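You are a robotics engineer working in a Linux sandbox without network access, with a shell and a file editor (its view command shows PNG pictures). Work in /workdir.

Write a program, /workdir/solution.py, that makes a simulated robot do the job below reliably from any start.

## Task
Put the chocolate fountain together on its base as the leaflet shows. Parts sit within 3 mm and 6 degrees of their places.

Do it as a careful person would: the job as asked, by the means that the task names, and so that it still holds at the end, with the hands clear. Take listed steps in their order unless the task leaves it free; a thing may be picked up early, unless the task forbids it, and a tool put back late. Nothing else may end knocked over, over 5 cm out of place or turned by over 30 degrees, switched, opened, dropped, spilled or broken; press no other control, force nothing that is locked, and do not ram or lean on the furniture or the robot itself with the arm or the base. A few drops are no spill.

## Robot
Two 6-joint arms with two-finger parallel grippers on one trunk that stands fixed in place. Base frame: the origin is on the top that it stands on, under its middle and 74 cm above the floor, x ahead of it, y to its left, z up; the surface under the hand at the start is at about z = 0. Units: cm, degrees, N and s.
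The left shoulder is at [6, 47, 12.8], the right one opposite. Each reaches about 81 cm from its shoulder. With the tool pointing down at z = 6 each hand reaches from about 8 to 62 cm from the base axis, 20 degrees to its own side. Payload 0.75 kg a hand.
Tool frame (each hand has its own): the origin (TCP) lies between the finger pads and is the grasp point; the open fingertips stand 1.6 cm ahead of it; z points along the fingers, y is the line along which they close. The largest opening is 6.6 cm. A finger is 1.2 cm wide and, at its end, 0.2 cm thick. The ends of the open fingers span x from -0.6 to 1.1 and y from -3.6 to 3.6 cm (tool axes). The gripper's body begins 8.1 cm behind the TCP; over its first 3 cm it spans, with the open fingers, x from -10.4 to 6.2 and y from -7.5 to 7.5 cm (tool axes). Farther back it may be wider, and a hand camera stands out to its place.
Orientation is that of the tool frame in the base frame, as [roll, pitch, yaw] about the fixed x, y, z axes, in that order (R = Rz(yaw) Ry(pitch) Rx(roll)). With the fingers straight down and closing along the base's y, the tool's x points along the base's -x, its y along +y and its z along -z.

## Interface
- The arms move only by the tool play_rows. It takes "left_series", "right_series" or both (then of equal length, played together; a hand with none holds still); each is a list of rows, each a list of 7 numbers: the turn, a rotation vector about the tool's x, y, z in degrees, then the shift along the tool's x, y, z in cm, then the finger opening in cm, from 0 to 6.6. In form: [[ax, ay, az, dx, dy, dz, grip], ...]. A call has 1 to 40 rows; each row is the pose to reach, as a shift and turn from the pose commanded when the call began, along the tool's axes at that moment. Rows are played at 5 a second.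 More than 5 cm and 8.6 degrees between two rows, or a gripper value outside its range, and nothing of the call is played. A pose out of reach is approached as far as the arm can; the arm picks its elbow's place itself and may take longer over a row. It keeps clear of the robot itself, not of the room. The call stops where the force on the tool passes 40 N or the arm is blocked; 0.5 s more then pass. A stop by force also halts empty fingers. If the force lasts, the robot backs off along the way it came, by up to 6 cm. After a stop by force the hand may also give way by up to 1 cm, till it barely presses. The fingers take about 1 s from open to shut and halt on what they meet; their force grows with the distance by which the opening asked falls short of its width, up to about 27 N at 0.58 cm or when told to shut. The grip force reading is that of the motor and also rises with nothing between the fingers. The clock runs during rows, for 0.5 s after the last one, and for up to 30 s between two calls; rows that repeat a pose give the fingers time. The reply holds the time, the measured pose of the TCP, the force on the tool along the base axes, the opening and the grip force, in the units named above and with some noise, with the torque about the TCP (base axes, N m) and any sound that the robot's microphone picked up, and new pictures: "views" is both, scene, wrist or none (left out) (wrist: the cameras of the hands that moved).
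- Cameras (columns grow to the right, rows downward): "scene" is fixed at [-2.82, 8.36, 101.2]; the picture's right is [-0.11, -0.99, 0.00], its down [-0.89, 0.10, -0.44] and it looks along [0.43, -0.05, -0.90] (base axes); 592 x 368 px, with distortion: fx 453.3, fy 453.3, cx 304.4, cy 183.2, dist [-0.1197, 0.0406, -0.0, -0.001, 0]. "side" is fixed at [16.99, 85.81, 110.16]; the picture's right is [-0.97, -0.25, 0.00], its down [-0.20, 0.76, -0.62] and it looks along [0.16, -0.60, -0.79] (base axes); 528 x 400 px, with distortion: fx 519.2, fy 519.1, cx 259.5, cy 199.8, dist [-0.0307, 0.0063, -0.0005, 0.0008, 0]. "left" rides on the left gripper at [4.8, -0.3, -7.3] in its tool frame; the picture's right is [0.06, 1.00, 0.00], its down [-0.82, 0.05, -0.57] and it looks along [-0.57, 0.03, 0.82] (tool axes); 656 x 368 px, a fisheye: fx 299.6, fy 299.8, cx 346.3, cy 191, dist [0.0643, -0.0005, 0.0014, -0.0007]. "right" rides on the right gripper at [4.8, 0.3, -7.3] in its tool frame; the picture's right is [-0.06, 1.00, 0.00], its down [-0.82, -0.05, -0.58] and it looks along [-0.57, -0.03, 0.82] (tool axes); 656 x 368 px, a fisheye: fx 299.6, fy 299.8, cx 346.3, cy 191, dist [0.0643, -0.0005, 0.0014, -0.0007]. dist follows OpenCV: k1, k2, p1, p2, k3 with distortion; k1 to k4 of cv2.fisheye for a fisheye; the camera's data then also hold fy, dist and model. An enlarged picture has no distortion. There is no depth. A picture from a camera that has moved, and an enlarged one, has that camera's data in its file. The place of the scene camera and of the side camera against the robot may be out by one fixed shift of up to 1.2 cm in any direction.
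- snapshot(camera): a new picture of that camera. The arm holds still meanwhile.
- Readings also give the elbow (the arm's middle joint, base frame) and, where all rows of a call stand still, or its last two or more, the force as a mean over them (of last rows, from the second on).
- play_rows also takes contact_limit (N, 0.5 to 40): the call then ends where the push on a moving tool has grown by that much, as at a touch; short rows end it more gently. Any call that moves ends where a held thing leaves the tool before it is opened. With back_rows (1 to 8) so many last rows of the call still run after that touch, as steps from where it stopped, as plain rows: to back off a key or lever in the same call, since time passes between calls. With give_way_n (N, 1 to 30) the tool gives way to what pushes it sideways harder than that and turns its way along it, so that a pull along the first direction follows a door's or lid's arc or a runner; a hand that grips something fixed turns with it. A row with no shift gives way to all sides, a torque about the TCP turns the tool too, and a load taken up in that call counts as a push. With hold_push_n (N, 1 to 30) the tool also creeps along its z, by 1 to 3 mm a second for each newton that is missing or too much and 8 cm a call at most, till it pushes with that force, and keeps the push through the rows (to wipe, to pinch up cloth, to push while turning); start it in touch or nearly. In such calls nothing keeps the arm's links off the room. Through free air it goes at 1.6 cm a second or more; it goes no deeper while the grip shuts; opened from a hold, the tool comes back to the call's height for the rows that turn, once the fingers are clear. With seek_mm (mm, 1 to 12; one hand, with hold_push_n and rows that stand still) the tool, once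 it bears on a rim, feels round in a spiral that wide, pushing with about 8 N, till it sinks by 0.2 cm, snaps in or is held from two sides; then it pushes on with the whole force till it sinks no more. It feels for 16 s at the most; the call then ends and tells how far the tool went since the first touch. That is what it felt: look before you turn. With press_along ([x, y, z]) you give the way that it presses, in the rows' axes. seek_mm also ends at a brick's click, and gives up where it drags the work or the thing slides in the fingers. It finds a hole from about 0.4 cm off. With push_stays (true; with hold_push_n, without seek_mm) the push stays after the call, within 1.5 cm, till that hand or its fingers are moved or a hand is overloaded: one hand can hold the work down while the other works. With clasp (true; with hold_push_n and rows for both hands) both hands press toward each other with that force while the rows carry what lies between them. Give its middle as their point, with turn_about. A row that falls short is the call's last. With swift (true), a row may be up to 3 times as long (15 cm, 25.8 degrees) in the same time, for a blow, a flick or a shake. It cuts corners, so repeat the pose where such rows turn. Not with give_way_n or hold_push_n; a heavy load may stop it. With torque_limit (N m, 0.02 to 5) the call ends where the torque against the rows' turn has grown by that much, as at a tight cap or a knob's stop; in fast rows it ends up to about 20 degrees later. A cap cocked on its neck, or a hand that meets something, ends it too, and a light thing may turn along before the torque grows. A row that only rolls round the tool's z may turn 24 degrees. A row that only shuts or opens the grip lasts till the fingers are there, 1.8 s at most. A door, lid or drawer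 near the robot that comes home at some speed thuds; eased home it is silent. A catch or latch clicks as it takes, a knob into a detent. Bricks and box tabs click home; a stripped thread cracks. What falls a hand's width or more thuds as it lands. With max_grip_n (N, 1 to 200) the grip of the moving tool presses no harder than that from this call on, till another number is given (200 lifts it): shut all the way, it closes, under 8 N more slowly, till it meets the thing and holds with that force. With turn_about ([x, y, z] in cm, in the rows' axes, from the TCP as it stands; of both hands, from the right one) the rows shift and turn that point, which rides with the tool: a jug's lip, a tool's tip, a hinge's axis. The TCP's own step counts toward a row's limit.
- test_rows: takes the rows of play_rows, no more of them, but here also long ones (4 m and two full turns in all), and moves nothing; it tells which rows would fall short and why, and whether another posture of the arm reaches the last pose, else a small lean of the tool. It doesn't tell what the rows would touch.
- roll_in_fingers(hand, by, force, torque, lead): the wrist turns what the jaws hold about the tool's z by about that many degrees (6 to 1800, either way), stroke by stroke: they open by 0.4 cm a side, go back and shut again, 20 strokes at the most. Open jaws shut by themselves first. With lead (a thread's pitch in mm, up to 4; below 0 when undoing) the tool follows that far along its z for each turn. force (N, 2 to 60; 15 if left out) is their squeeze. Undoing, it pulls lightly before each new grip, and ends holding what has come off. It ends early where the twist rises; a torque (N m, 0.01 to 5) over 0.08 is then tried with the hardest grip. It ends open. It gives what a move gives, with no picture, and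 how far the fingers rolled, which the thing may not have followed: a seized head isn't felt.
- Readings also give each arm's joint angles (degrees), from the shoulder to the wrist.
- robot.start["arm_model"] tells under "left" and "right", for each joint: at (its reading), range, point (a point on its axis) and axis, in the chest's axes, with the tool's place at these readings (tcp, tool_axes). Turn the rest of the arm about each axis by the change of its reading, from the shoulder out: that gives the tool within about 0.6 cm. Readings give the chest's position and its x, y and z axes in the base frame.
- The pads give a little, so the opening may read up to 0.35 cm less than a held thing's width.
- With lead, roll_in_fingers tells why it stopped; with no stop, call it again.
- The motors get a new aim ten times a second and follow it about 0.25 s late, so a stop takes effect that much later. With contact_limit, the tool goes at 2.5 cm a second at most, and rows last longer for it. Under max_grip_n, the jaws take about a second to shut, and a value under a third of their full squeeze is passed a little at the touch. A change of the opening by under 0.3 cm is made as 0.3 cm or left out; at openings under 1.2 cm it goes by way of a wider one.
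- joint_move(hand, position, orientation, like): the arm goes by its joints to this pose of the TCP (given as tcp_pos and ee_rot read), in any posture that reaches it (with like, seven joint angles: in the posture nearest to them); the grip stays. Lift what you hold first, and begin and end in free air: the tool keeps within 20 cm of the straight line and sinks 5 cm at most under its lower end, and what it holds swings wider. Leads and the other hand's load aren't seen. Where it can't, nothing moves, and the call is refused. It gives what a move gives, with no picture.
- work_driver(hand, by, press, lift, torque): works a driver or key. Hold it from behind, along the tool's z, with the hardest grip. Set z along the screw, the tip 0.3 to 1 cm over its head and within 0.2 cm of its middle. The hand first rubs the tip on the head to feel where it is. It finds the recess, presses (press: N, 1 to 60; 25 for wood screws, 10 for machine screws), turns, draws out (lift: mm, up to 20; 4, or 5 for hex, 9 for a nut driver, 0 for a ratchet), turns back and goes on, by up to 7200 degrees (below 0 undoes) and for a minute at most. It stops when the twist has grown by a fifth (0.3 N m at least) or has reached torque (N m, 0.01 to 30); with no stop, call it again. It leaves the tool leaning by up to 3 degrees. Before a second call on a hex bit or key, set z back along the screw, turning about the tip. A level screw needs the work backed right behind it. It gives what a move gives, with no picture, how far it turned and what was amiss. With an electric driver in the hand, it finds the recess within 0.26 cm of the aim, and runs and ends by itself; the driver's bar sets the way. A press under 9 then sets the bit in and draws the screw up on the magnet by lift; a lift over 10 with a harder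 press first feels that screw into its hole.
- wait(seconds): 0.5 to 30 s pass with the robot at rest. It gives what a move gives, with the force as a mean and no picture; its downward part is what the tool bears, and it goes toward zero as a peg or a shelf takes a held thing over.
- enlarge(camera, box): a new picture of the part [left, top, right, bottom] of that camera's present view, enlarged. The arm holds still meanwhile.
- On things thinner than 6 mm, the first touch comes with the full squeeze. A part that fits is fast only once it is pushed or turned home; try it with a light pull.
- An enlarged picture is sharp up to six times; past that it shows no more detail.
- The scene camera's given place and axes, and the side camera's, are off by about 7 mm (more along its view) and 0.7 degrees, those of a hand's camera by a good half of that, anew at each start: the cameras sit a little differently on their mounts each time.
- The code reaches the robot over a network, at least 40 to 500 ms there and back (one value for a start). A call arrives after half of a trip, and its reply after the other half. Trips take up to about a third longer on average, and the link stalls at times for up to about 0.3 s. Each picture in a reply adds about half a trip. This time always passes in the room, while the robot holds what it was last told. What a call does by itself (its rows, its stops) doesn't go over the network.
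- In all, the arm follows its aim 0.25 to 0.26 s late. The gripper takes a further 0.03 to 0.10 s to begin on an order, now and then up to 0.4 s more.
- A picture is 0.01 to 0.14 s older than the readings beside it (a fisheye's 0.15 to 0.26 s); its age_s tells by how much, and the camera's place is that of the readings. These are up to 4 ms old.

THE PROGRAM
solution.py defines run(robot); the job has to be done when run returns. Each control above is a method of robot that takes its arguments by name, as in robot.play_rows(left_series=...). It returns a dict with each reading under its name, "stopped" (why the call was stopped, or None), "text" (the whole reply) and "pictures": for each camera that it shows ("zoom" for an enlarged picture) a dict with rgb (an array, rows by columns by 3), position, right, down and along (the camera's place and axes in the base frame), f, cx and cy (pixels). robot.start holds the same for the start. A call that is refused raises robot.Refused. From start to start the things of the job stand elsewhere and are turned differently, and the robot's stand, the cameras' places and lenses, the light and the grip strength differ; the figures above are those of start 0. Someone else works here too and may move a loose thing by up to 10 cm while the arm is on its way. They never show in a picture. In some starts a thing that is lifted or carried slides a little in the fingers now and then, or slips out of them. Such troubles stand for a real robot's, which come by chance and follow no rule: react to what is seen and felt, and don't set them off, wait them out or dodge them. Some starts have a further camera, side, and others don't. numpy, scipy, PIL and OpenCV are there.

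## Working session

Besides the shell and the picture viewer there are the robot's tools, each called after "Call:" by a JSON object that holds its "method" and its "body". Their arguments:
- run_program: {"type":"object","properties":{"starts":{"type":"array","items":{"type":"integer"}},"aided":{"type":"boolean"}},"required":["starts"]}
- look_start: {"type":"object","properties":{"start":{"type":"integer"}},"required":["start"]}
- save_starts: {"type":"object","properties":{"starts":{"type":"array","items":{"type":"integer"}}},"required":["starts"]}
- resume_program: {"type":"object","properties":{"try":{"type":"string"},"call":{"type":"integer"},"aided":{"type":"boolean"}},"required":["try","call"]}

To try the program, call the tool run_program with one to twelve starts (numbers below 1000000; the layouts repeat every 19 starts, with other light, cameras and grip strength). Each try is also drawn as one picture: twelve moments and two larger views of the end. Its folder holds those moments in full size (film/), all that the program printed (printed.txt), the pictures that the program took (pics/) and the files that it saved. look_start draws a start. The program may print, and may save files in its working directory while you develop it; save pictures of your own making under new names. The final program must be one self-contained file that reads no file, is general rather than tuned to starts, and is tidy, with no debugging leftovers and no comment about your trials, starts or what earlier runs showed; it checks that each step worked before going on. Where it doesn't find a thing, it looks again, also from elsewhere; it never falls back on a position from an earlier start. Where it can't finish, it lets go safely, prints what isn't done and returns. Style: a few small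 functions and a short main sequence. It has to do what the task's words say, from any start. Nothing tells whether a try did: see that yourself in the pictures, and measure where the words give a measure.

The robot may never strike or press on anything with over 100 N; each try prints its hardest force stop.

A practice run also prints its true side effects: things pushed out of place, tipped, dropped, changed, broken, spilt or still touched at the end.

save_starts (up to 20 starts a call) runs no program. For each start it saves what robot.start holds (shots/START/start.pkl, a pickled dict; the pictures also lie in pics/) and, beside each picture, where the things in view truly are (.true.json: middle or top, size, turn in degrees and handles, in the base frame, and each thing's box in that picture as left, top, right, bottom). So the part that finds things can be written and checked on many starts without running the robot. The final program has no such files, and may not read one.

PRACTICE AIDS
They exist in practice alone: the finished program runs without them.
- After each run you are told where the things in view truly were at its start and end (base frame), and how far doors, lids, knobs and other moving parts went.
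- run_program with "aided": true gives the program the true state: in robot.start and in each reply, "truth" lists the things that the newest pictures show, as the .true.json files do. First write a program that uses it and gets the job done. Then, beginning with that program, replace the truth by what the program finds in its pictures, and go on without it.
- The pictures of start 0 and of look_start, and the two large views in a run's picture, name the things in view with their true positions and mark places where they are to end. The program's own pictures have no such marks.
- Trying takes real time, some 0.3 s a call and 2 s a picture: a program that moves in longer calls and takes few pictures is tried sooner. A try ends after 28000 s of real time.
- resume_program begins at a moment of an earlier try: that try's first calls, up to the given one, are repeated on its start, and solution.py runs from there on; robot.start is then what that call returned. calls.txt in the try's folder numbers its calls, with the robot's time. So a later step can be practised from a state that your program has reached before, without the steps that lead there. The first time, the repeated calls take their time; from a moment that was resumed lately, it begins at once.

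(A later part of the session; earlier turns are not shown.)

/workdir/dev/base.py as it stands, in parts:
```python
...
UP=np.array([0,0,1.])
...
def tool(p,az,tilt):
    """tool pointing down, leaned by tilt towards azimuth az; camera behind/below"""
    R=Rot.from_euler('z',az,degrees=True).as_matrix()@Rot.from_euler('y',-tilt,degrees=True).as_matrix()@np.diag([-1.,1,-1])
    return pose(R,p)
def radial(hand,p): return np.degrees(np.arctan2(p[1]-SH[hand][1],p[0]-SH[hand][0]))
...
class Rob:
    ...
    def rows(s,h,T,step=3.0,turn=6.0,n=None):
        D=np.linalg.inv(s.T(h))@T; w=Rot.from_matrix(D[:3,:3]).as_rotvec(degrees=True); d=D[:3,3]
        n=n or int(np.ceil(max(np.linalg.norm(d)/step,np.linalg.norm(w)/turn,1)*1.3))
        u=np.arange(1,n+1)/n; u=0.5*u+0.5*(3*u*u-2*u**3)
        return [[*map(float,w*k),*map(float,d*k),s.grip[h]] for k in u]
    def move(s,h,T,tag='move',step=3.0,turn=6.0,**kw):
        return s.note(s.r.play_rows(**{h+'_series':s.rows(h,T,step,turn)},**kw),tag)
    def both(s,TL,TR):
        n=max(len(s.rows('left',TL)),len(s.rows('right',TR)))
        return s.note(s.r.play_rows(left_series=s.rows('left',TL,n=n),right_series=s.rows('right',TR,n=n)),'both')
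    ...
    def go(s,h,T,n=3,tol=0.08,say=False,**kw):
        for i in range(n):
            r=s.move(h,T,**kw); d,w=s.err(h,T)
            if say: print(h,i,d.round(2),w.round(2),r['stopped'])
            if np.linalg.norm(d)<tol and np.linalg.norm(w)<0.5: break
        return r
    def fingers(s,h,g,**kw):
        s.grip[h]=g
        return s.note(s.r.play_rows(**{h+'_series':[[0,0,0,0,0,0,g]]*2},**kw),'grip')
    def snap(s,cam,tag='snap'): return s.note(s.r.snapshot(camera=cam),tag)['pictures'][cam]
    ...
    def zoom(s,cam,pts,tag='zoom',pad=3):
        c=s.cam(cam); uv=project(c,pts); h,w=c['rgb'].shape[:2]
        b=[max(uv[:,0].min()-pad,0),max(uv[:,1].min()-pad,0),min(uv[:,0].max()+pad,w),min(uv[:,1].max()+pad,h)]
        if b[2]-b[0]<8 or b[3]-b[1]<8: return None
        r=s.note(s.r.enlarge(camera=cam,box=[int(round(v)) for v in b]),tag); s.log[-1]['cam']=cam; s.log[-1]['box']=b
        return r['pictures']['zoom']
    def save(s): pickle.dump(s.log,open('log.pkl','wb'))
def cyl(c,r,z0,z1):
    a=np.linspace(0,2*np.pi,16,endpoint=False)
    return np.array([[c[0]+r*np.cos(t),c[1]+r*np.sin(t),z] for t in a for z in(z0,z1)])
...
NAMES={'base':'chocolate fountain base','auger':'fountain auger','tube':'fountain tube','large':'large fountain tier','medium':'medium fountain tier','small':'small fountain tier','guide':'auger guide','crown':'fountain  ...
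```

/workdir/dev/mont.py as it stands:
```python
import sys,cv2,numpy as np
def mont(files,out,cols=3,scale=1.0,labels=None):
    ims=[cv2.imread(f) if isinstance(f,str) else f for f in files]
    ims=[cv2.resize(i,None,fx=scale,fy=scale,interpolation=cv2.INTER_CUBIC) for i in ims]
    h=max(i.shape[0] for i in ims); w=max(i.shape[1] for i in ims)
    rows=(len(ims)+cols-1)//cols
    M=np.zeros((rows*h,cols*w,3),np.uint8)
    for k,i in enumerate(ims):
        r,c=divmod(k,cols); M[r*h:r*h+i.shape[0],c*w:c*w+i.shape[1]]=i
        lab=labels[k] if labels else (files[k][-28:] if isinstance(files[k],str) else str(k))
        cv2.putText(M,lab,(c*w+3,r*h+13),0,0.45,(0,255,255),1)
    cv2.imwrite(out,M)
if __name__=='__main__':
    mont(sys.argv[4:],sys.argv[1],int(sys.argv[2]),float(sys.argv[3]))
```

View /workdir/view/a.png

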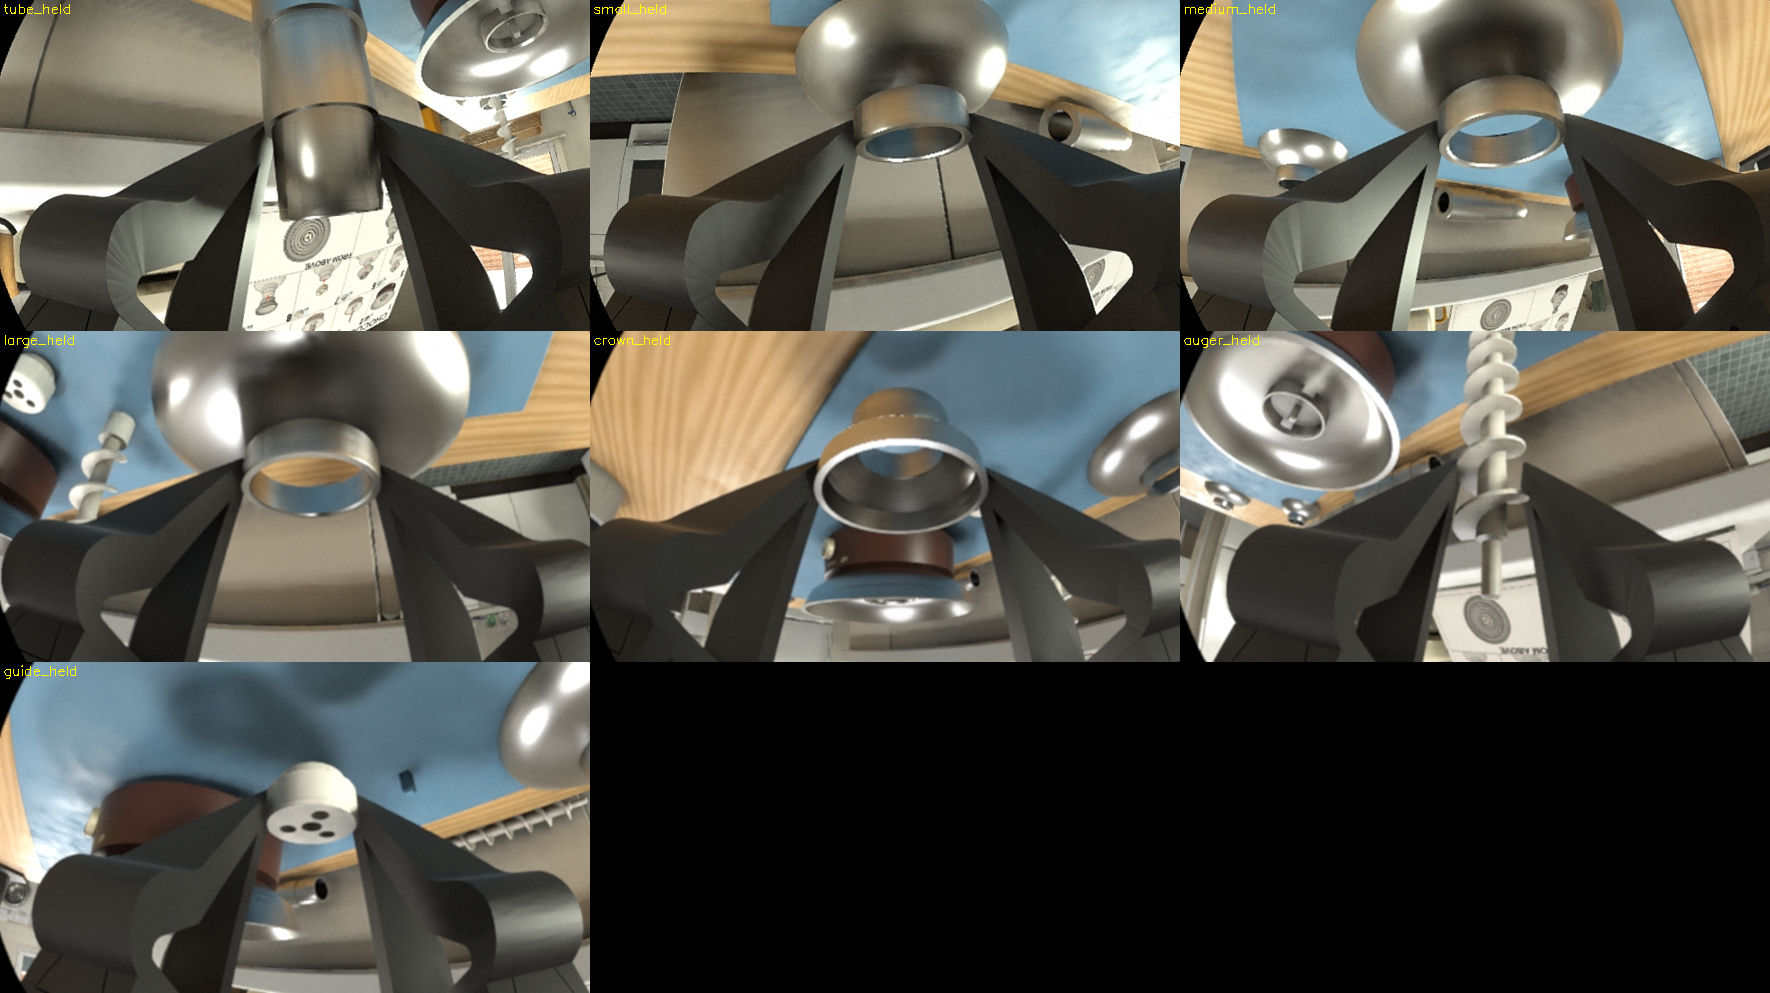

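```bash
cd /workdir; python3 - <<'E'
import pickle,sys
sys.path.insert(0,'dev')
from mont import mont
L=pickle.load(open('runs/004_start2/log.pkl','rb'))
ims=[];lab=[]
for i,e in enumerate(L):
    if 'cam' in e and e['tag'].split('_')[0] in('small','medium','large','crown','guide'):
        z=e['pictures']['zoom']; ims.append(z['rgb'][::-1,::-1,::-1]); lab.append('%d %s f%d'%(i,e['tag'],z['f']))
print({k:v for k,v in z.items() if k!='rgb'},e['box'],z['rgb'].shape,e['text'])
print({k:v for k,v in L[i-10]['pictures'].items()} if L[i-10]['pictures'] else '')
mont(ims,'view/a.png',3,1,lab)
E
```

```text
Traceback (most recent call last):
  File "<stdin>", line 9, in <module>
KeyError: 'box'
```

View /workdir/view/a.png

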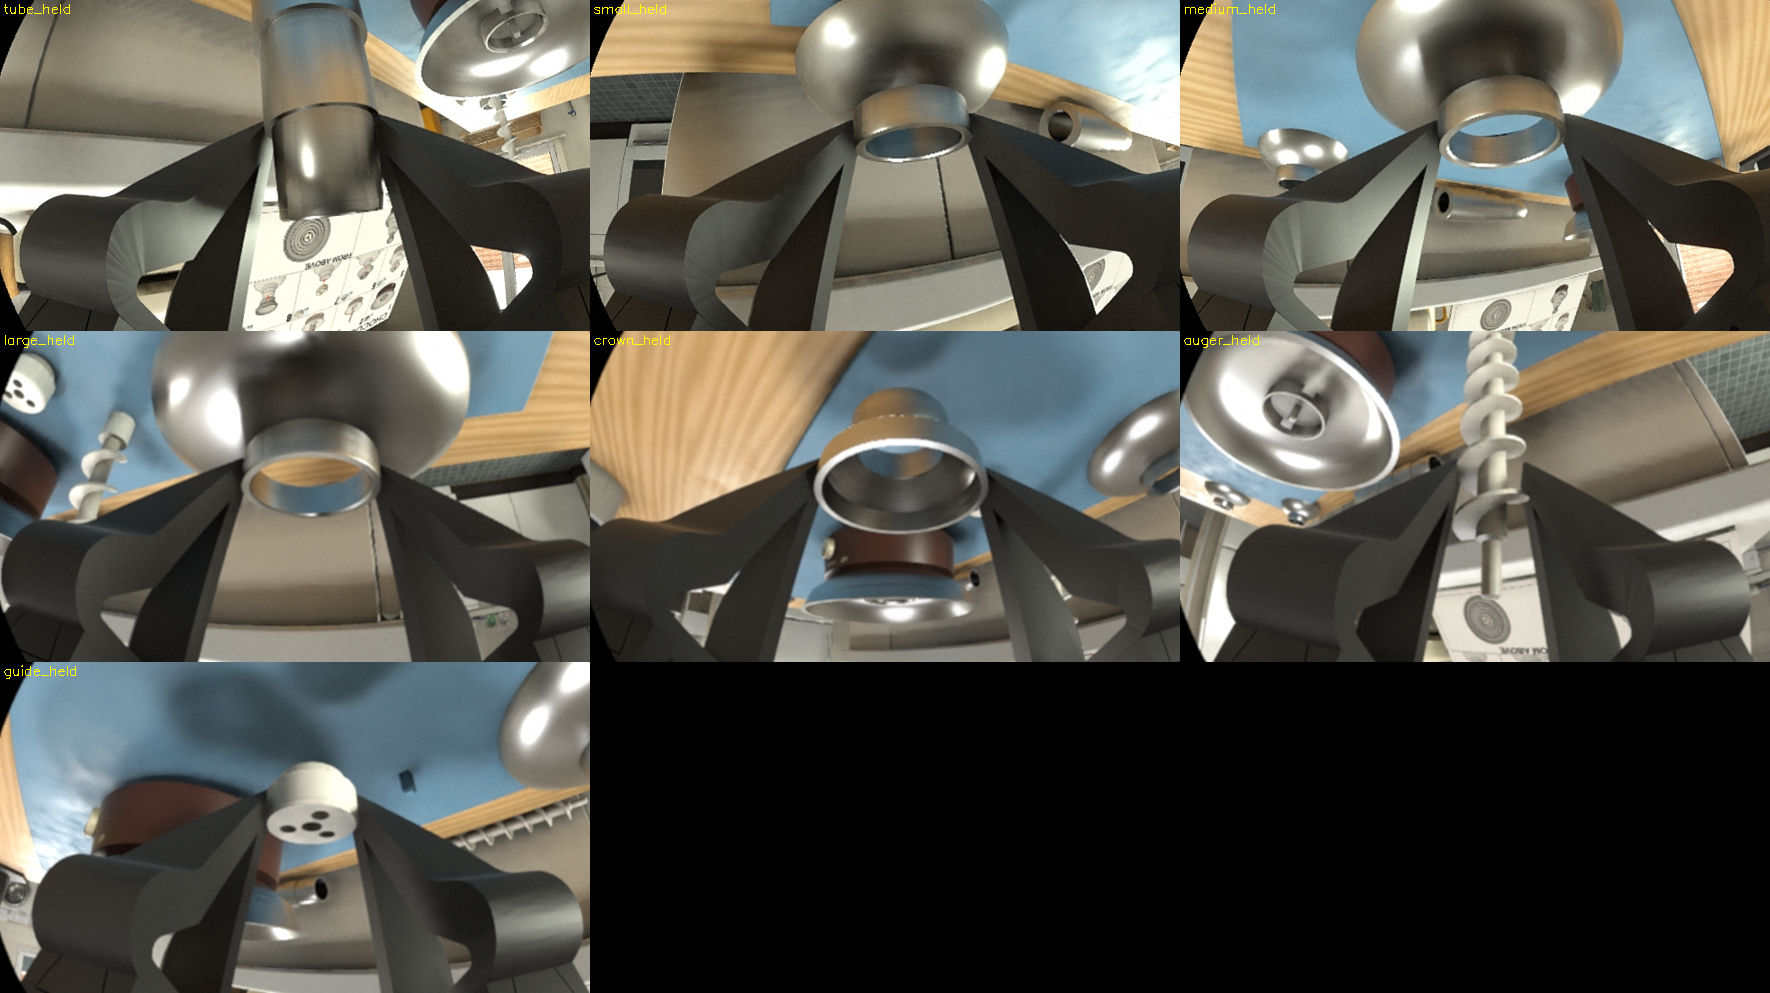

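```bash
cd /workdir; rm view/*; python3 - <<'E'
import pickle,sys
sys.path.insert(0,'dev')
from mont import mont
L=pickle.load(open('runs/004_start2/log.pkl','rb'))
ims=[];lab=[]
for i,e in enumerate(L):
    if 'cam' in e and e['tag'].split('_')[0] in('small','medium','large','crown','guide'):
        z=e['pictures']['zoom']; ims.append(z['rgb'][::-1,::-1,::-1]); lab.append('%d %s f%d'%(i,e['tag'],z['f'])); E=e;I=i
print({k:v for k,v in z.items() if k!='rgb'},E['box'],z['rgb'].shape,E['text'])
print({k:v for k,v in list(L[I-1]['pictures'].values())[0].items() if k!='rgb'})
mont(ims,'view/s1.png',3,0.95,lab)
E
```

```text
{'position': array([20.56, -9.93, 28.  ]), 'right': array([-0.9568,  0.2844,  0.0614]), 'down': array([ 0.0068, -0.1892,  0.9819]), 'along': array([0.2909, 0.9398, 0.1792]), 'f': 1882.4, 'cx': 310.6, 'cy': 324.5, 'age_s': 0.154} [np.float64(302.5697677814305), np.float64(140.17247354912138), np.float64(395.13207533149273), np.float64(242.9000748218843)] (656, 656, 3) 6.28 times; it has an f, cx and cy of its own
{'position': array([20.54, -9.92, 27.99]), 'right': array([-0.9567,  0.2843,  0.0623]), 'down': array([ 0.0076, -0.1897,  0.9818]), 'along': array([0.2909, 0.9398, 0.1794]), 'f': 299.6, 'cx': 346.3, 'cy': 191.0, 'fy': 299.8, 'dist': array([ 0.0643, -0.0005,  0.0014, -0.0007]), 'model': 'fisheye', 'age_s': 0.174}
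```

View /workdir/view/s1.png

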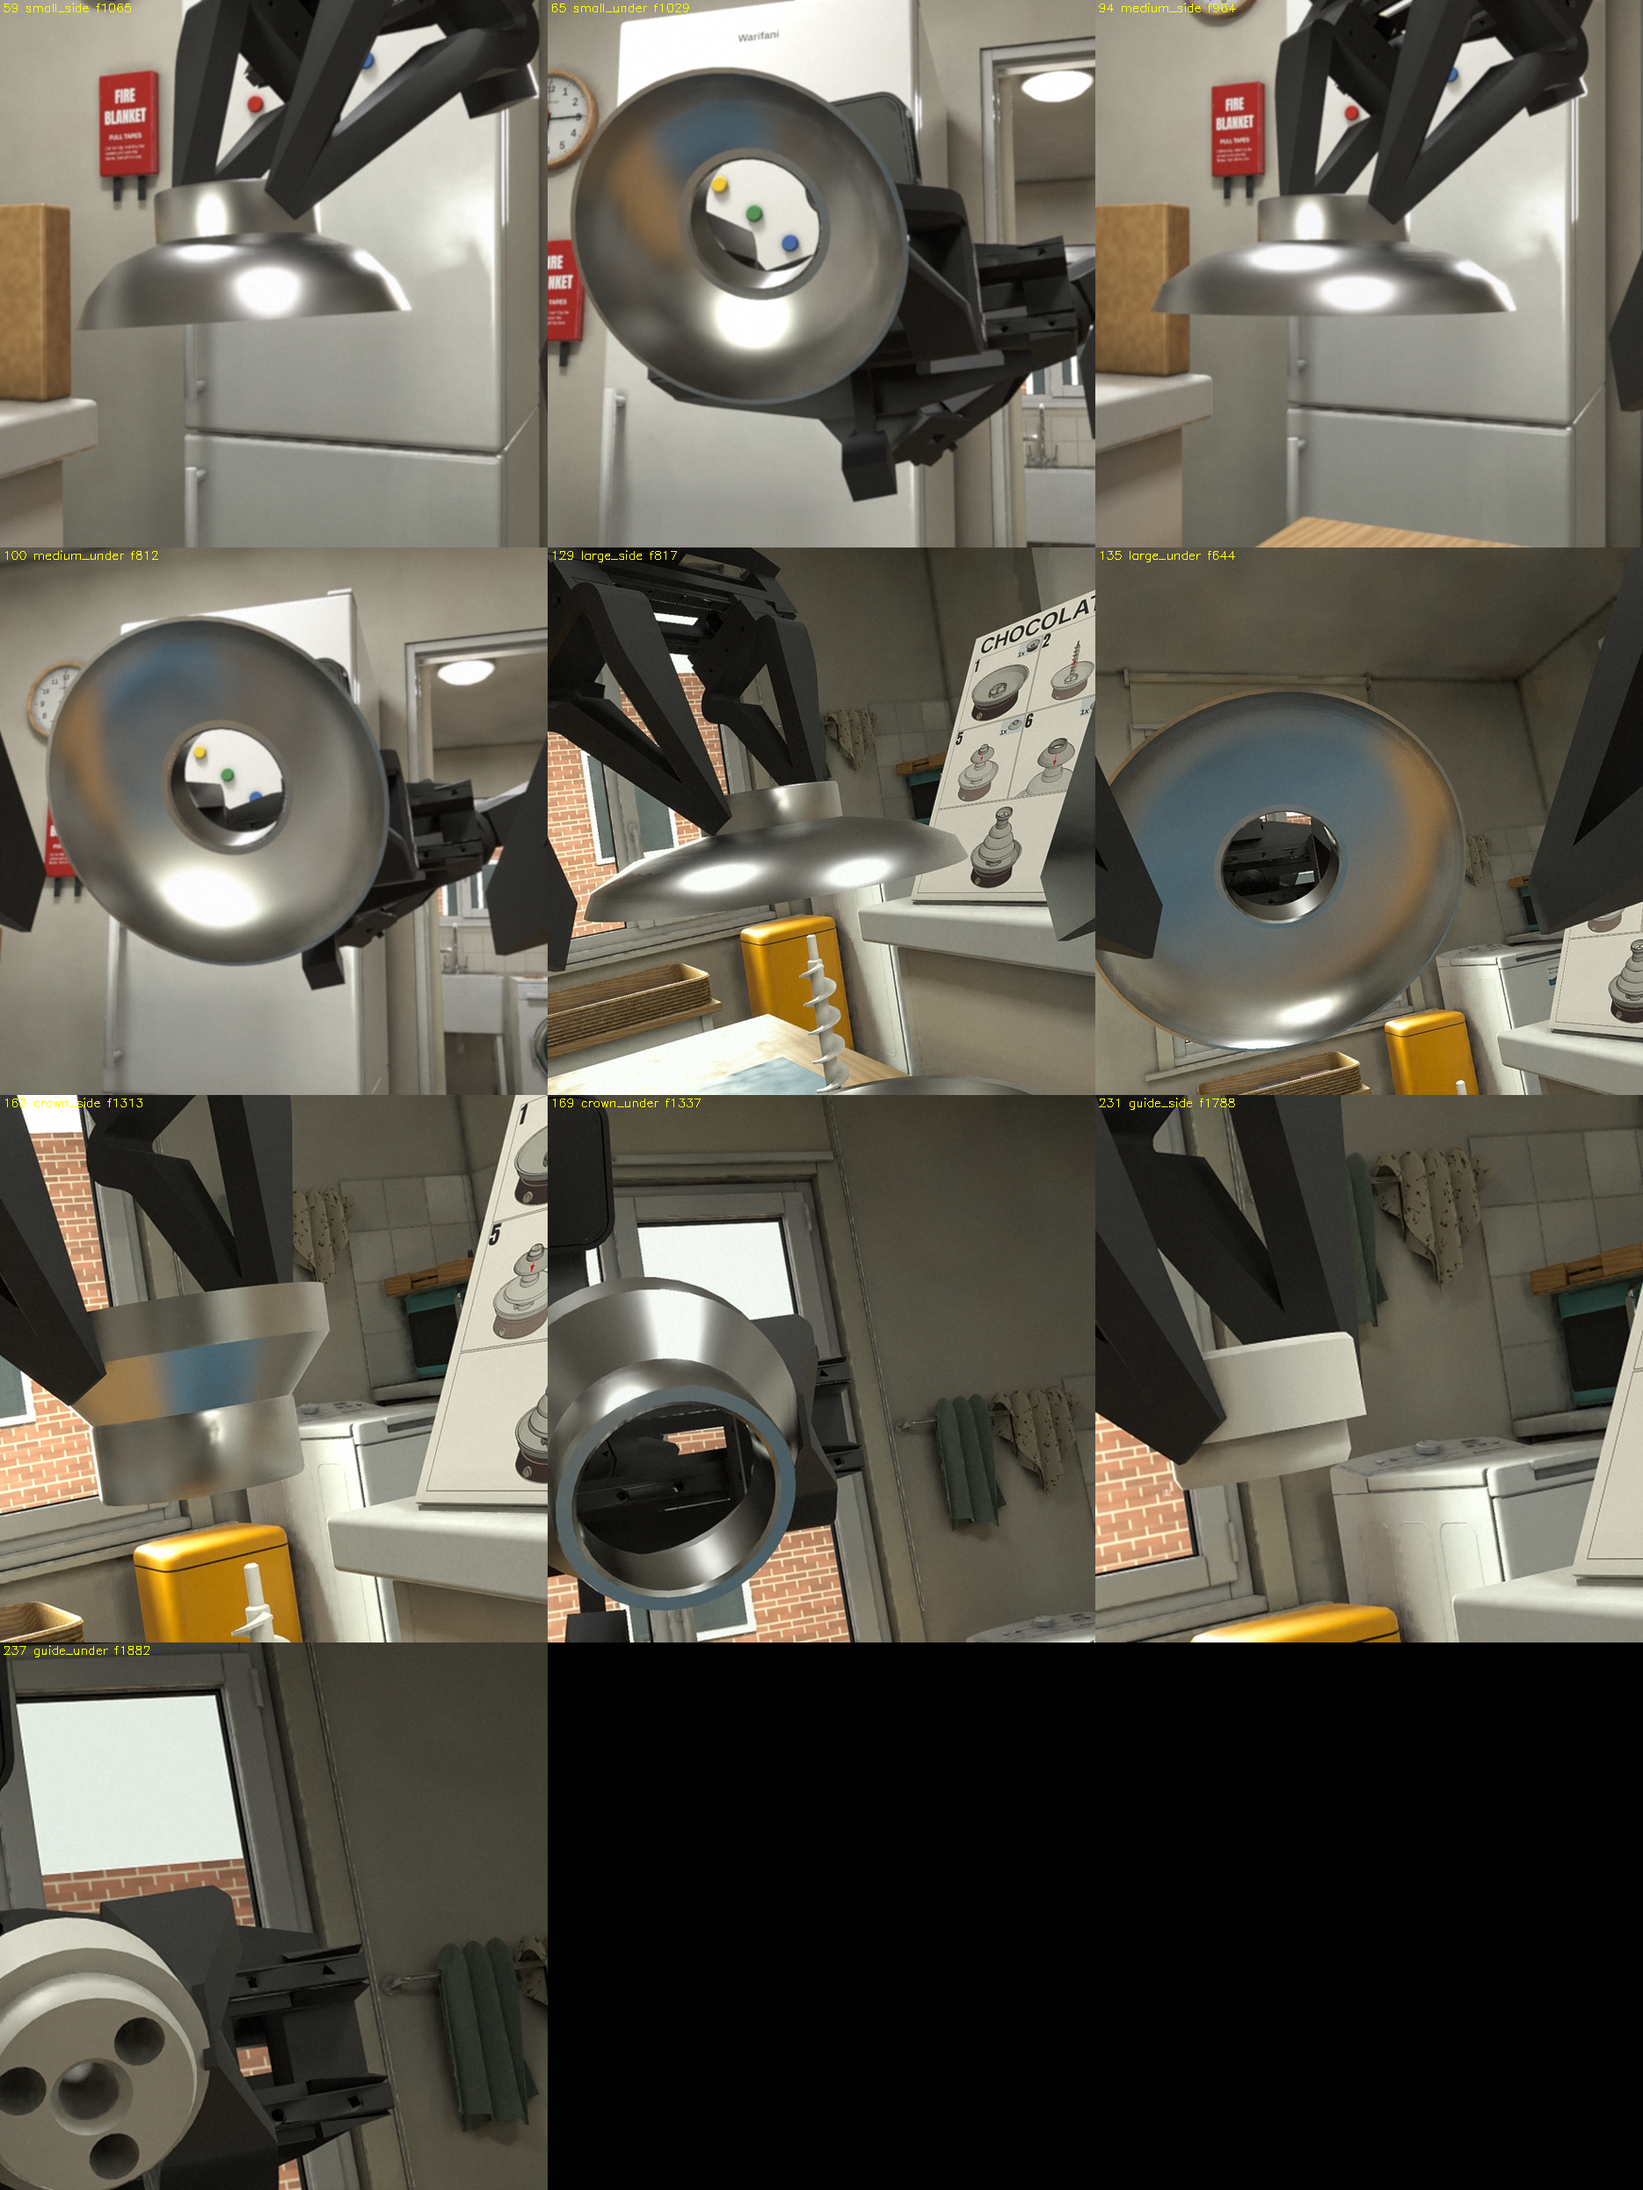

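```bash
cd /workdir
cat > dev/e3.py <<'E'
OTHER={'left':'right','right':'left'}
def campose(h,target,az,dist,elev):
    T=tool([0,0,0],az,55-elev)
    along=T[:3,:3]@np.array([-0.57,0,0.82]); c=np.array(target)-dist*along
    T[:3,3]=c-T[:3,:3]@np.array([4.8,0,-7.3]); return T
def shift(T,d): T=T.copy(); T[:3,3]+=d; return T
GR={'auger':(12.0,30,1.2,15.8),'tube':(10.5,45,2.3,15),'large':(2.6,30,6.4,3.1),'medium':(2.6,35,5.2,3.1),'small':(2.6,40,4,3.1),'guide':(1.4,30,1.6,1.8),'crown':(3.1,25,2.9,3.5)}
class Lost(Exception): pass
def carry(R,k):
    t=R.truth[NAMES[k]]; c=np.array(t['centre']); h='left' if c[1]>8 else 'right'; o=OTHER[h]
    gz,tilt,r,H=GR[k]
    p=np.array([c[0],c[1],1+gz]); az=radial(h,p)
    T=tool(p,az,tilt); zt=T[:3,2]
    if H<10: T[:3,3]-=zt*0.9
    R.go(h,shift(T,-zt*8+UP*(8 if H<10 else 2)),n=1); R.snap(h,k+'_pre')
    c2=np.array(R.truth[NAMES[k]]['centre'])
    if np.linalg.norm(c2-c)>0.3: print(k,'MOVED',c,c2); T[:3,3]+=c2-c; R.go(h,shift(T,-zt*8+UP*8),n=1)
    R.go(h,shift(T,-zt*4),n=1); R.go(h,T,n=3)
    r0=R.fingers(h,0); G=R.T(h); g0=r0[h+'_finger_gap']
    def mv(T,n=1,step=1.5):
        for i in range(n):
            r=R.move(h,T,step=step,turn=4)
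            if r['stopped'] and 'left the tool' in r['stopped']: raise Lost(r['stopped'][:20]+' of %d'%len(R.rows(h,T)))
    try:
        mv(shift(G,UP*4),step=1); R.snap(h,k+'_held')
        mv(shift(G,UP*(26-G[2,3]+(8 if H>10 else 0))))
        sg=1 if h=='left' else -1
        mid=np.array([28,sg*4,24.])
        S=tool(mid+UP*(gz-H/2),radial(h,mid),tilt); mv(S)
        if H>10:
            C=campose(o,mid,radial(o,mid),22,0); R.go(o,C,n=1); R.snap(o,k+'_side')
            cc=np.array(R.truth[NAMES[k]]['centre'])
            R.zoom(o,cyl(cc,r+2,cc[2]-H/2-2,cc[2]+1),k+'_side'); R.zoom(o,cyl(cc,r+2,cc[2]-1,cc[2]+H/2+2),k+'_side')
            m2=np.array([26,sg*10,32.]); U=tool(m2,-sg*90,tilt+55); mv(U)
            foot=m2+Rot.from_euler('z',-sg*90,degrees=True).apply([np.sin(np.radians(55)),0,-np.cos(np.radians(55))])*gz
            C=campose(o,foot,sg*75,20,-10); R.go(o,C,n=1); R.snap(o,k+'_under')
            rr=r+2.2; R.zoom(o,cyl(foot,rr*0.8,foot[2]-rr*0.8,foot[2]+rr*0.8),k+'_under')
            R.go(o,tool([26,-sg*26,30],sg*45,20),n=1); mv(S)
        mv(shift(G,UP*(30-G[2,3]))); mv(shift(G,UP*2),n=2); mv(shift(G,-UP*0.1),step=0.5)
        print(k,'ok',g0,end='; ')
    except Lost as e:
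        R.snap('scene'); print(k,'LOST',e,R.last['clock'],R.last[h+'_tcp_pos'],R.truth[NAMES[k]]['centre'],R.truth[NAMES[k]]['tilt'],end='; ')
    R.fingers(h,6.6); R.move(h,shift(R.T(h),-G[:3,2]*6)); R.move(h,shift(R.T(h),UP*(30-R.T(h)[2,3])))
def run(robot):
    R=Rob(robot)
    try:
        R.both(tool([26,28,30],-40,20),tool([26,-26,30],45,20)); R.snap('scene')
        for k in ('auger','tube','small','medium','large','crown'): carry(R,k)
    finally: R.save()
E
cat dev/base.py dev/e3.py > solution.py
```

```text
(no output)
```

Call:
{"method": "run_program", "body": {"starts": [2,12,13,17], "aided": true}}

```text
start 2: the program ran to its end; ended at 242 s after 128 calls; force stops 0; side effects: none; picture: runs/005_start2/film.png
truly, at the start (base frame, cm): chocolate fountain base middle [34.5, 9.9, 4.9], turned -88.0 degrees; fountain auger middle [39.0, 25.0, 8.9], turned -88.0 degrees; fountain tube middle [41.6, -5.7, 8.5], turned 105.0 degrees; large fountain tier middle [40.5, 37.0, 2.6], turned -15.0 degrees; medium fountain tier middle [28.8, -18.3, 2.6], turned -88.0 degrees; small fountain tier middle [46.2, -23.1, 2.6], turned -22.0 degrees; auger guide middle [33.3, 23.3, 1.9], turned -120.0 degrees; fountain crown middle [22.8, 25.9, 2.8], turned 27.0 degrees; blue parts board middle [33.5, 9.8, 1.2], turned -88.0 degrees; fountain leaflet middle [67.2, 19.4, 28.6], turned -84.0 degrees; waffle iron cord middle [68.0, -27.0, 16.9]; waffle iron lid middle [72.0, -9.9, 24.2], turned to -0.0 degrees (shut 0.0, open 100.0); waffle iron middle [72.0, -11.6, 18.9], turned 180.0 degrees; waffle iron plug middle [69.0, -32.3, 24.3], turned 180.0 degrees
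truly, at the end (base frame, cm): chocolate fountain base middle [34.5, 9.9, 4.9], turned -88.0 degrees; fountain auger middle [51.9, 24.0, 1.2], turned 21.0 degrees; fountain tube middle [41.4, -5.2, 8.5], turned 106.0 degrees; large fountain tier middle [42.3, 36.1, 2.6], turned -18.0 degrees; medium fountain tier middle [31.9, -17.2, 2.6], turned -102.0 degrees; small fountain tier middle [44.3, -22.0, 2.6], turned -50.0 degrees; auger guide middle [33.3, 23.3, 1.9], turned -120.0 degrees; fountain crown middle [22.8, 25.9, 2.8], turned 24.0 degrees; blue parts board middle [33.5, 9.8, 1.2], turned -88.0 degrees; waffle iron cord middle [68.0, -27.0, 16.9]; waffle iron plug middle [69.0, -32.3, 24.3], turned 180.0 degrees
truly, parts that move: waffle iron lid turns from 0 (shut) to 100 (open) degrees: -0 at the start, -0 to -0 on the way, -0 at the end; top baking drawer slides from 0 (shut) to 392 (open) mm: 0 at the start, 0 to 0 on the way, 0 at the end; waffle iron dial turns from 0 (shut) to 90 (open) degrees: 0 at the start, 0 to 0 on the way, 0 at the end
auger ok 2.3; tube ok 3.74; small LOST stopped in row 15 (r of 3 128.4 [46.18, -22.85, 12.75] [44.3, -22.0, 2.6] 0; medium ok 0.0; large ok 4.64; crown ok 5.64;

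start 12: the program ran to its end; ended at 245 s after 130 calls; force stops 0; side effects: none; picture: runs/005_start12/film.png
truly, at the start (base frame, cm): chocolate fountain base middle [35.3, 14.2, 4.9], turned -87.0 degrees; fountain auger middle [39.5, 29.5, 8.9], turned -87.0 degrees; fountain tube middle [43.6, -4.0, 8.5], turned 90.0 degrees; large fountain tier middle [33.3, 39.6, 2.6], turned -16.0 degrees; medium fountain tier middle [29.6, -19.7, 2.6], turned 87.0 degrees; small fountain tier middle [45.2, -22.0, 2.6], turned 64.0 degrees; auger guide middle [34.7, 27.3, 1.9], turned 22.0 degrees; fountain crown middle [29.1, -6.6, 2.8], turned -93.0 degrees; blue parts board middle [34.3, 14.2, 1.2], turned -87.0 degrees; fountain leaflet middle [66.3, 19.9, 28.6], turned -90.0 degrees; waffle iron lid middle [72.0, -9.9, 24.2], turned to -0.0 degrees (shut 0.0, open 100.0); waffle iron cord middle [68.0, -27.0, 16.9]; waffle iron middle [72.0, -11.6, 18.9], turned 180.0 degrees; waffle iron plug middle [69.0, -32.3, 24.3], turned 180.0 degrees
truly, at the end (base frame, cm): chocolate fountain base middle [35.3, 14.2, 4.9], turned -87.0 degrees; fountain auger middle [52.2, 25.3, 1.2], turned 17.0 degrees; fountain tube middle [43.8, -4.0, 8.5], turned 90.0 degrees; large fountain tier middle [33.9, 39.2, 2.6], turned -11.0 degrees; medium fountain tier middle [30.5, -18.5, 2.6], turned 87.0 degrees; small fountain tier middle [46.5, -20.8, 2.6], turned 62.0 degrees; auger guide middle [34.7, 27.3, 1.9], turned 22.0 degrees; fountain crown middle [29.5, -6.4, 2.8], turned -98.0 degrees; blue parts board middle [34.3, 14.2, 1.2], turned -87.0 degrees; fountain leaflet middle [66.3, 19.9, 28.6], turned -90.0 degrees; waffle iron lid middle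 [72.0, -9.9, 24.2], turned to -0.0 degrees (shut 0.0, open 100.0)
truly, parts that move: waffle iron lid turns from 0 (shut) to 100 (open) degrees: -0 at the start, -0 to -0 on the way, -0 at the end; top baking drawer slides from 0 (shut) to 392 (open) mm: 0 at the start, 0 to 0 on the way, 0 at the end; waffle iron dial turns from 0 (shut) to 90 (open) degrees: 0 at the start, 0 to 0 on the way, 0 at the end
auger ok 2.29; tube ok 3.95; small ok 3.72; medium ok 4.47; large ok 4.81; crown ok 5.69;

start 13: the program ran to its end; ended at 253 s after 128 calls; force stops 0; side effects: none; picture: runs/005_start13/film.png
truly, at the start (base frame, cm): chocolate fountain base middle [31.2, 5.2, 4.9], turned -89.0 degrees; fountain auger middle [36.0, 20.2, 8.9], turned -89.0 degrees; fountain tube middle [37.7, -12.1, 8.5], turned -165.0 degrees; large fountain tier middle [35.2, 34.9, 2.6], turned -148.0 degrees; medium fountain tier middle [24.5, -20.1, 2.6], turned 172.0 degrees; small fountain tier middle [40.1, -26.4, 2.6], turned -14.0 degrees; auger guide middle [42.2, 19.3, 1.9], turned -52.0 degrees; fountain crown middle [24.9, -9.9, 2.8], turned -89.0 degrees; blue parts board middle [30.2, 5.2, 1.2], turned -89.0 degrees; fountain leaflet middle [60.1, 21.0, 28.6], turned -86.0 degrees; waffle iron cord middle [63.0, -27.0, 16.9]; waffle iron plug middle [64.0, -32.3, 24.3], turned 180.0 degrees; waffle iron lid middle [67.0, -9.9, 24.2], turned to -0.0 degrees (shut 0.0, open 100.0); waffle iron middle [67.0, -11.6, 18.9], turned 180.0 degrees; waffle iron dial middle [72.8, -1.3, 18.9], turned to 0.0 degrees (shut 0.0, open 90.0)
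truly, at the end (base frame, cm): chocolate fountain base middle [31.2, 5.2, 4.9], turned -89.0 degrees; fountain auger middle [44.7, 12.8, 1.9], turned -155.0 degrees; fountain tube middle [37.2, -8.5, 8.5], turned 109.0 degrees; large fountain tier middle [36.1, 34.4, 2.6], turned -149.0 degrees; medium fountain tier middle [25.4, -19.1, 2.6], turned 175.0 degrees; small fountain tier middle [40.4, -26.3, 2.6], turned -14.0 degrees; auger guide middle [42.4, 19.6, 1.9], turned -49.0 degrees; fountain crown middle [25.0, -9.9, 2.8], turned -89.0 degrees; fountain leaflet middle [60.1, 21.0, 28.6], turned -86.0 degrees; blue parts board middle [30.2, 5.2, 1.2], turned -89.0 degrees; waffle iron lid middle [67.0, -9.9, 24.2], turned to -0.0 degrees (shut 0.0, open 100.0); waffle iron cord middle [63.0, -27.0, 16.9]; waffle iron plug middle [64.0, -32.3, 24.3], turned 180.0 degrees; waffle iron middle [67.0, -11.6, 18.9], turned 180.0 degrees
truly, parts that move: waffle iron lid turns from 0 (shut) to 100 (open) degrees: -0 at the start, -0 to -0 on the way, -0 at the end; waffle iron dial turns from 0 (shut) to 90 (open) degrees: 0 at the start, 0 to 0 on the way, 0 at the end; top baking drawer slides from 0 (shut) to 392 (open) mm: 0 at the start, 0 to 0 on the way, 0 at the end
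auger ok 2.3; tube LOST stopped in row 3 (ri of 2 97.9 [37.76, -12.48, 12.49] [37.1, -9.0, 8.6] 4; small ok 3.89; medium ok 4.27; large ok 4.72; crown ok 5.67;

start 17: the program ran to its end; ended at 248 s after 130 calls; force stops 0; side effects: none; picture: runs/005_start17/film.png
truly, at the start (base frame, cm): chocolate fountain base middle [34.2, 4.5, 4.9], turned 14.0 degrees; fountain auger middle [41.1, 19.3, 8.9], turned -88.0 degrees; fountain tube middle [36.8, -11.1, 8.5], turned 87.0 degrees; large fountain tier middle [25.1, 33.1, 2.6], turned -47.0 degrees; medium fountain tier middle [30.2, -26.1, 2.6], turned 53.0 degrees; small fountain tier middle [46.3, -21.6, 2.6], turned 17.0 degrees; auger guide middle [33.7, 18.9, 1.9], turned -31.0 degrees; fountain crown middle [26.9, -12.4, 2.8], turned 5.0 degrees; blue parts board middle [35.5, 4.1, 1.2], turned -88.0 degrees; fountain leaflet middle [64.7, 22.5, 28.6], turned -93.0 degrees; waffle iron cord middle [68.0, -27.0, 16.9]; waffle iron plug middle [69.0, -32.3, 24.3], turned 180.0 degrees; waffle iron lid middle [72.0, -9.9, 24.2], turned to -0.0 degrees (shut 0.0, open 100.0); waffle iron middle [72.0, -11.6, 18.9], turned 180.0 degrees
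truly, at the end (base frame, cm): chocolate fountain base middle [34.2, 4.5, 4.9], turned 14.0 degrees; fountain auger middle [45.8, 11.4, 2.2], turned -145.0 degrees; fountain tube middle [45.5, -8.6, 3.3], turned 114.0 degrees; large fountain tier middle [25.1, 32.7, 2.6], turned -45.0 degrees; medium fountain tier middle [33.1, -24.4, 2.6], turned 41.0 degrees; small fountain tier middle [51.6, -23.1, 1.9], turned 18.0 degrees; auger guide middle [33.7, 18.9, 1.9], turned -31.0 degrees; fountain crown middle [27.5, -12.6, 2.8], turned 5.0 degrees; blue parts board middle [35.5, 4.1, 1.2], turned -88.0 degrees; fountain leaflet middle [64.7, 22.5, 28.6], turned -93.0 degrees
truly, parts that move: waffle iron lid turns from 0 (shut) to 100 (open) degrees: -0 at the start, -0 to -0 on the way, -0 at the end; top baking drawer slides from 0 (shut) to 392 (open) mm: 0 at the start, 0 to 0 on the way, 0 at the end
auger ok 2.33; tube ok 4.03; small ok 0.0; medium ok 0.0; large ok 4.75; crown ok 5.64;
```

```bash
cd /workdir; cat > dev/show.py <<'E'
import pickle,sys
def tr(e,n):
    for t in e.get('truth') or []:
        if n in t['name']: return t['centre'],t['tilt']
def rows(L,a,b,h,n):
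    for i in range(a,b):
        e=L[i]; print(i,e['tag'],e['clock'],e[h+'_tcp_pos'],e[h+'_ee_rot'],e[h+'_finger_gap'],[round(x) for x in e[h+'_wrist_force']],[round(x) for x in e[h+'_joint angles']],tr(e,n),(e['stopped'] or '')[:30])
E
python3 - <<'E'
import sys; sys.path.insert(0,'dev')
from show import *
L=pickle.load(open('runs/005_start2/log.pkl','rb'))
i=[i for i,e in enumerate(L) if e['stopped']][0]; rows(L,i-7,i+1,'right','small')
j=[i for i,e in enumerate(L) if e['tag']=='medium_pre'][0]; rows(L,j,j+6,'right','medium')
print()
L=pickle.load(open('runs/005_start13/log.pkl','rb'))
i=[i for i,e in enumerate(L) if e['stopped']][0]; rows(L,i-4,i+1,'right','tube')
print()
L=pickle.load(open('runs/005_start17/log.pkl','rb'))
j=[i for i,e in enumerate(L) if e['tag']=='small_pre'][0]; rows(L,j-5,j-1,'right','tube');rows(L,j,j+6,'right','small')
E
```

```text
64 move 107.4 [45.78, -23.22, 4.29] [179.9, 39.9, -149.0] 6.59 [-1, 0, 0] [31, 12, 0, 122, 2, 5, -3] ([46.3, -23.1, 2.6], 0) 
65 grip 108.8 [45.9, -22.97, 4.71] [-179.3, 40.8, -147.8] 3.88 [1, 1, 3] [31, 12, 0, 122, 0, 5, -1] ([46.4, -23.3, 2.7], 10) 
66 move 110.6 [45.53, -23.26, 7.18] [-179.9, 38.8, -148.6] 3.88 [1, 0, -2] [31, 8, 0, 121, 1, 12, -2] ([45.9, -23.5, 5.2], 11) 
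67 small_held 110.6 [45.53, -23.26, 7.18] [-179.9, 38.8, -148.6] 3.88 [1, 0, -2] [31, 8, 0, 121, 1, 12, -2] ([45.9, -23.5, 5.2], 11) 
68 move 114.7 [45.81, -23.28, 25.85] [-179.1, 40.8, -148.0] 3.88 [0, 0, -3] [31, -5, 0, 99, 0, 45, -1] ([46.1, -23.2, 23.9], 10) 
69 move 119.8 [28.06, -4.34, 25.95] [-178.6, 40.7, -116.3] 3.88 [-1, -3, -2] [63, -2, 0, 95, -1, 46, 0] ([28.2, -4.1, 24.0], 9) 
70 move 125.0 [45.66, -22.48, 29.77] [179.9, 40.9, -148.0] 3.88 [-3, -1, -3] [32, -4, 0, 91, 0, 52, -1] ([45.9, -22.3, 27.8], 10) 
71 move 128.4 [46.18, -22.85, 12.75] [-179.9, 41.2, -148.3] 0.0 [-1, 1, 2] [31, 3, 0, 116, 1, 20, -2] ([44.3, -22.0, 2.6], 0) stopped in row 15 (right hand)
77 medium_pre 135.5 [25.94, -22.21, 19.4] [-179.5, 35.8, -128.7] 6.59 [2, 1, 0] [52, -29, 0, 131, -1, 42, 1] ([28.8, -18.3, 2.6], 0) 
78 move 137.3 [27.02, -20.33, 8.1] [-179.9, 35.8, -127.8] 6.59 [-1, 1, 1] [52, -13, 0, 142, 1, 15, -1] ([28.8, -18.3, 2.6], 0) 
79 move 138.3 [28.43, -18.94, 4.18] [-179.6, 35.0, -128.4] 6.59 [-3, -3, 9] [52, -2, 0, 141, -2, 6, 2] ([29.2, -17.9, 2.6], 0) 
80 move 139.2 [28.54, -18.74, 4.18] [-179.8, 34.7, -128.0] 6.59 [-2, -2, 0] [51, -2, 0, 140, 1, 7, -2] ([29.3, -17.7, 2.6], 0) 
81 move 140.2 [28.53, -18.71, 4.19] [179.8, 34.8, -128.6] 6.59 [1, 0, 2] [51, -2, 0, 140, 2, 7, -2] ([29.3, -17.7, 2.6], 0) 
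82 grip 141.9 [28.57, -18.45, 4.46] [179.5, 35.2, -129.1] 0.0 [0, -1, 0] [52, -2, 0, 140, 0, 7, 0] ([31.0, -16.3, 2.6], 0) 

48 move 84.7 [25.92, -9.79, 31.97] [-1.6, 80.4, 88.7] 3.97 [-1, 0, 0] [41, -10, 0, 130, 122, 61, -132] ([25.6, -7.3, 29.4], 52) 
49 move 89.4 [28.05, -4.14, 26.71] [179.5, 44.8, -117.6] 3.97 [0, -2, -3] [63, -3, 0, 98, 1, 41, 0] ([27.9, -3.9, 23.7], 1) 
50 move 92.5 [37.81, -11.88, 28.96] [179.1, 43.6, -132.7] 3.35 [0, 0, -2] [48, -4, 0, 94, 1, 47, 0] ([37.4, -12.0, 25.3], 5) 
51 move 96.5 [38.36, -11.59, 15.98] [179.8, 48.4, -132.9] 2.94 [-1, 1, 9] [48, 0, 0, 116, -1, 15, 1] ([39.0, -10.8, 8.7], 7) 
52 move 97.9 [37.76, -12.48, 12.49] [-179.8, 43.7, -132.6] 0.0 [0, 0, 1] [47, 3, 0, 118, -1, 15, 1] ([37.9, -8.6, 8.6], 4) stopped in row 3 (right hand):

55 move 96.5 [36.85, -10.91, 11.59] [179.5, 45.3, -131.0] 3.98 [0, 0, 2] [49, 4, 0, 119, 1, 11, 0] ([36.8, -11.9, 8.8], 23) 
56 grip 97.8 [36.89, -10.93, 11.46] [179.9, 45.2, -130.8] 6.58 [0, -1, 1] [50, 5, 0, 119, 0, 11, 0] ([45.3, -8.1, 3.3], 90) 
57 move 99.0 [34.12, -13.97, 15.06] [179.8, 44.7, -130.7] 6.58 [2, 2, -1] [50, -6, 0, 124, 0, 18, 0] ([45.4, -8.6, 3.3], 90) 
58 move 101.0 [33.93, -14.08, 29.35] [179.9, 44.0, -130.5] 6.58 [2, 1, -2] [50, -12, 0, 102, 0, 47, 0] ([45.4, -8.6, 3.3], 90) 
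60 small_pre 103.2 [41.51, -24.55, 19.72] [179.3, 41.2, -148.1] 6.58 [0, 1, 2] [32, -11, 0, 118, 1, 32, -1] ([46.3, -21.6, 2.6], 0) 
61 move 105.2 [43.91, -23.43, 7.39] [179.8, 40.4, -148.4] 6.58 [0, 0, 2] [32, 6, 0, 125, 0, 9, 0] ([46.3, -21.6, 2.6], 0) 
62 move 106.2 [45.49, -22.03, 4.2] [179.6, 39.4, -148.1] 6.58 [-3, -2, 5] [32, 13, 0, 121, 1, 6, -1] ([46.8, -21.3, 2.6], 0) 
63 move 107.2 [45.75, -21.86, 4.22] [179.8, 39.9, -147.8] 6.58 [-3, -2, 3] [32, 14, 0, 121, 1, 6, -1] ([47.1, -21.2, 2.6], 0) 
64 move 108.2 [45.9, -21.81, 4.23] [-179.9, 40.1, -147.8] 6.58 [-1, 0, 2] [32, 14, 0, 121, -2, 6, 2] ([47.2, -21.2, 2.6], 0) 
65 grip 110.0 [46.0, -21.72, 4.4] [-179.4, 40.5, -147.4] 0.0 [-1, -1, 3] [32, 14, 0, 121, -6, 5, 6] ([48.9, -20.3, 2.6], 0) 
```

```bash
cd /workdir; python3 - <<'E'
import pickle,sys
sys.path.insert(0,'dev')
from mont import mont
L=pickle.load(open('runs/005_start12/log.pkl','rb'))
ims=[];lab=[]
for i,e in enumerate(L):
    if 'cam' in e:
        z=e['pictures']['zoom']; ims.append(z['rgb'][::-1,::-1,::-1]); lab.append('%d %s f%d'%(i,e['tag'],z['f']))
mont(ims,'view/s2.png',3,0.9,lab)
E
```

```text
(no output)
```

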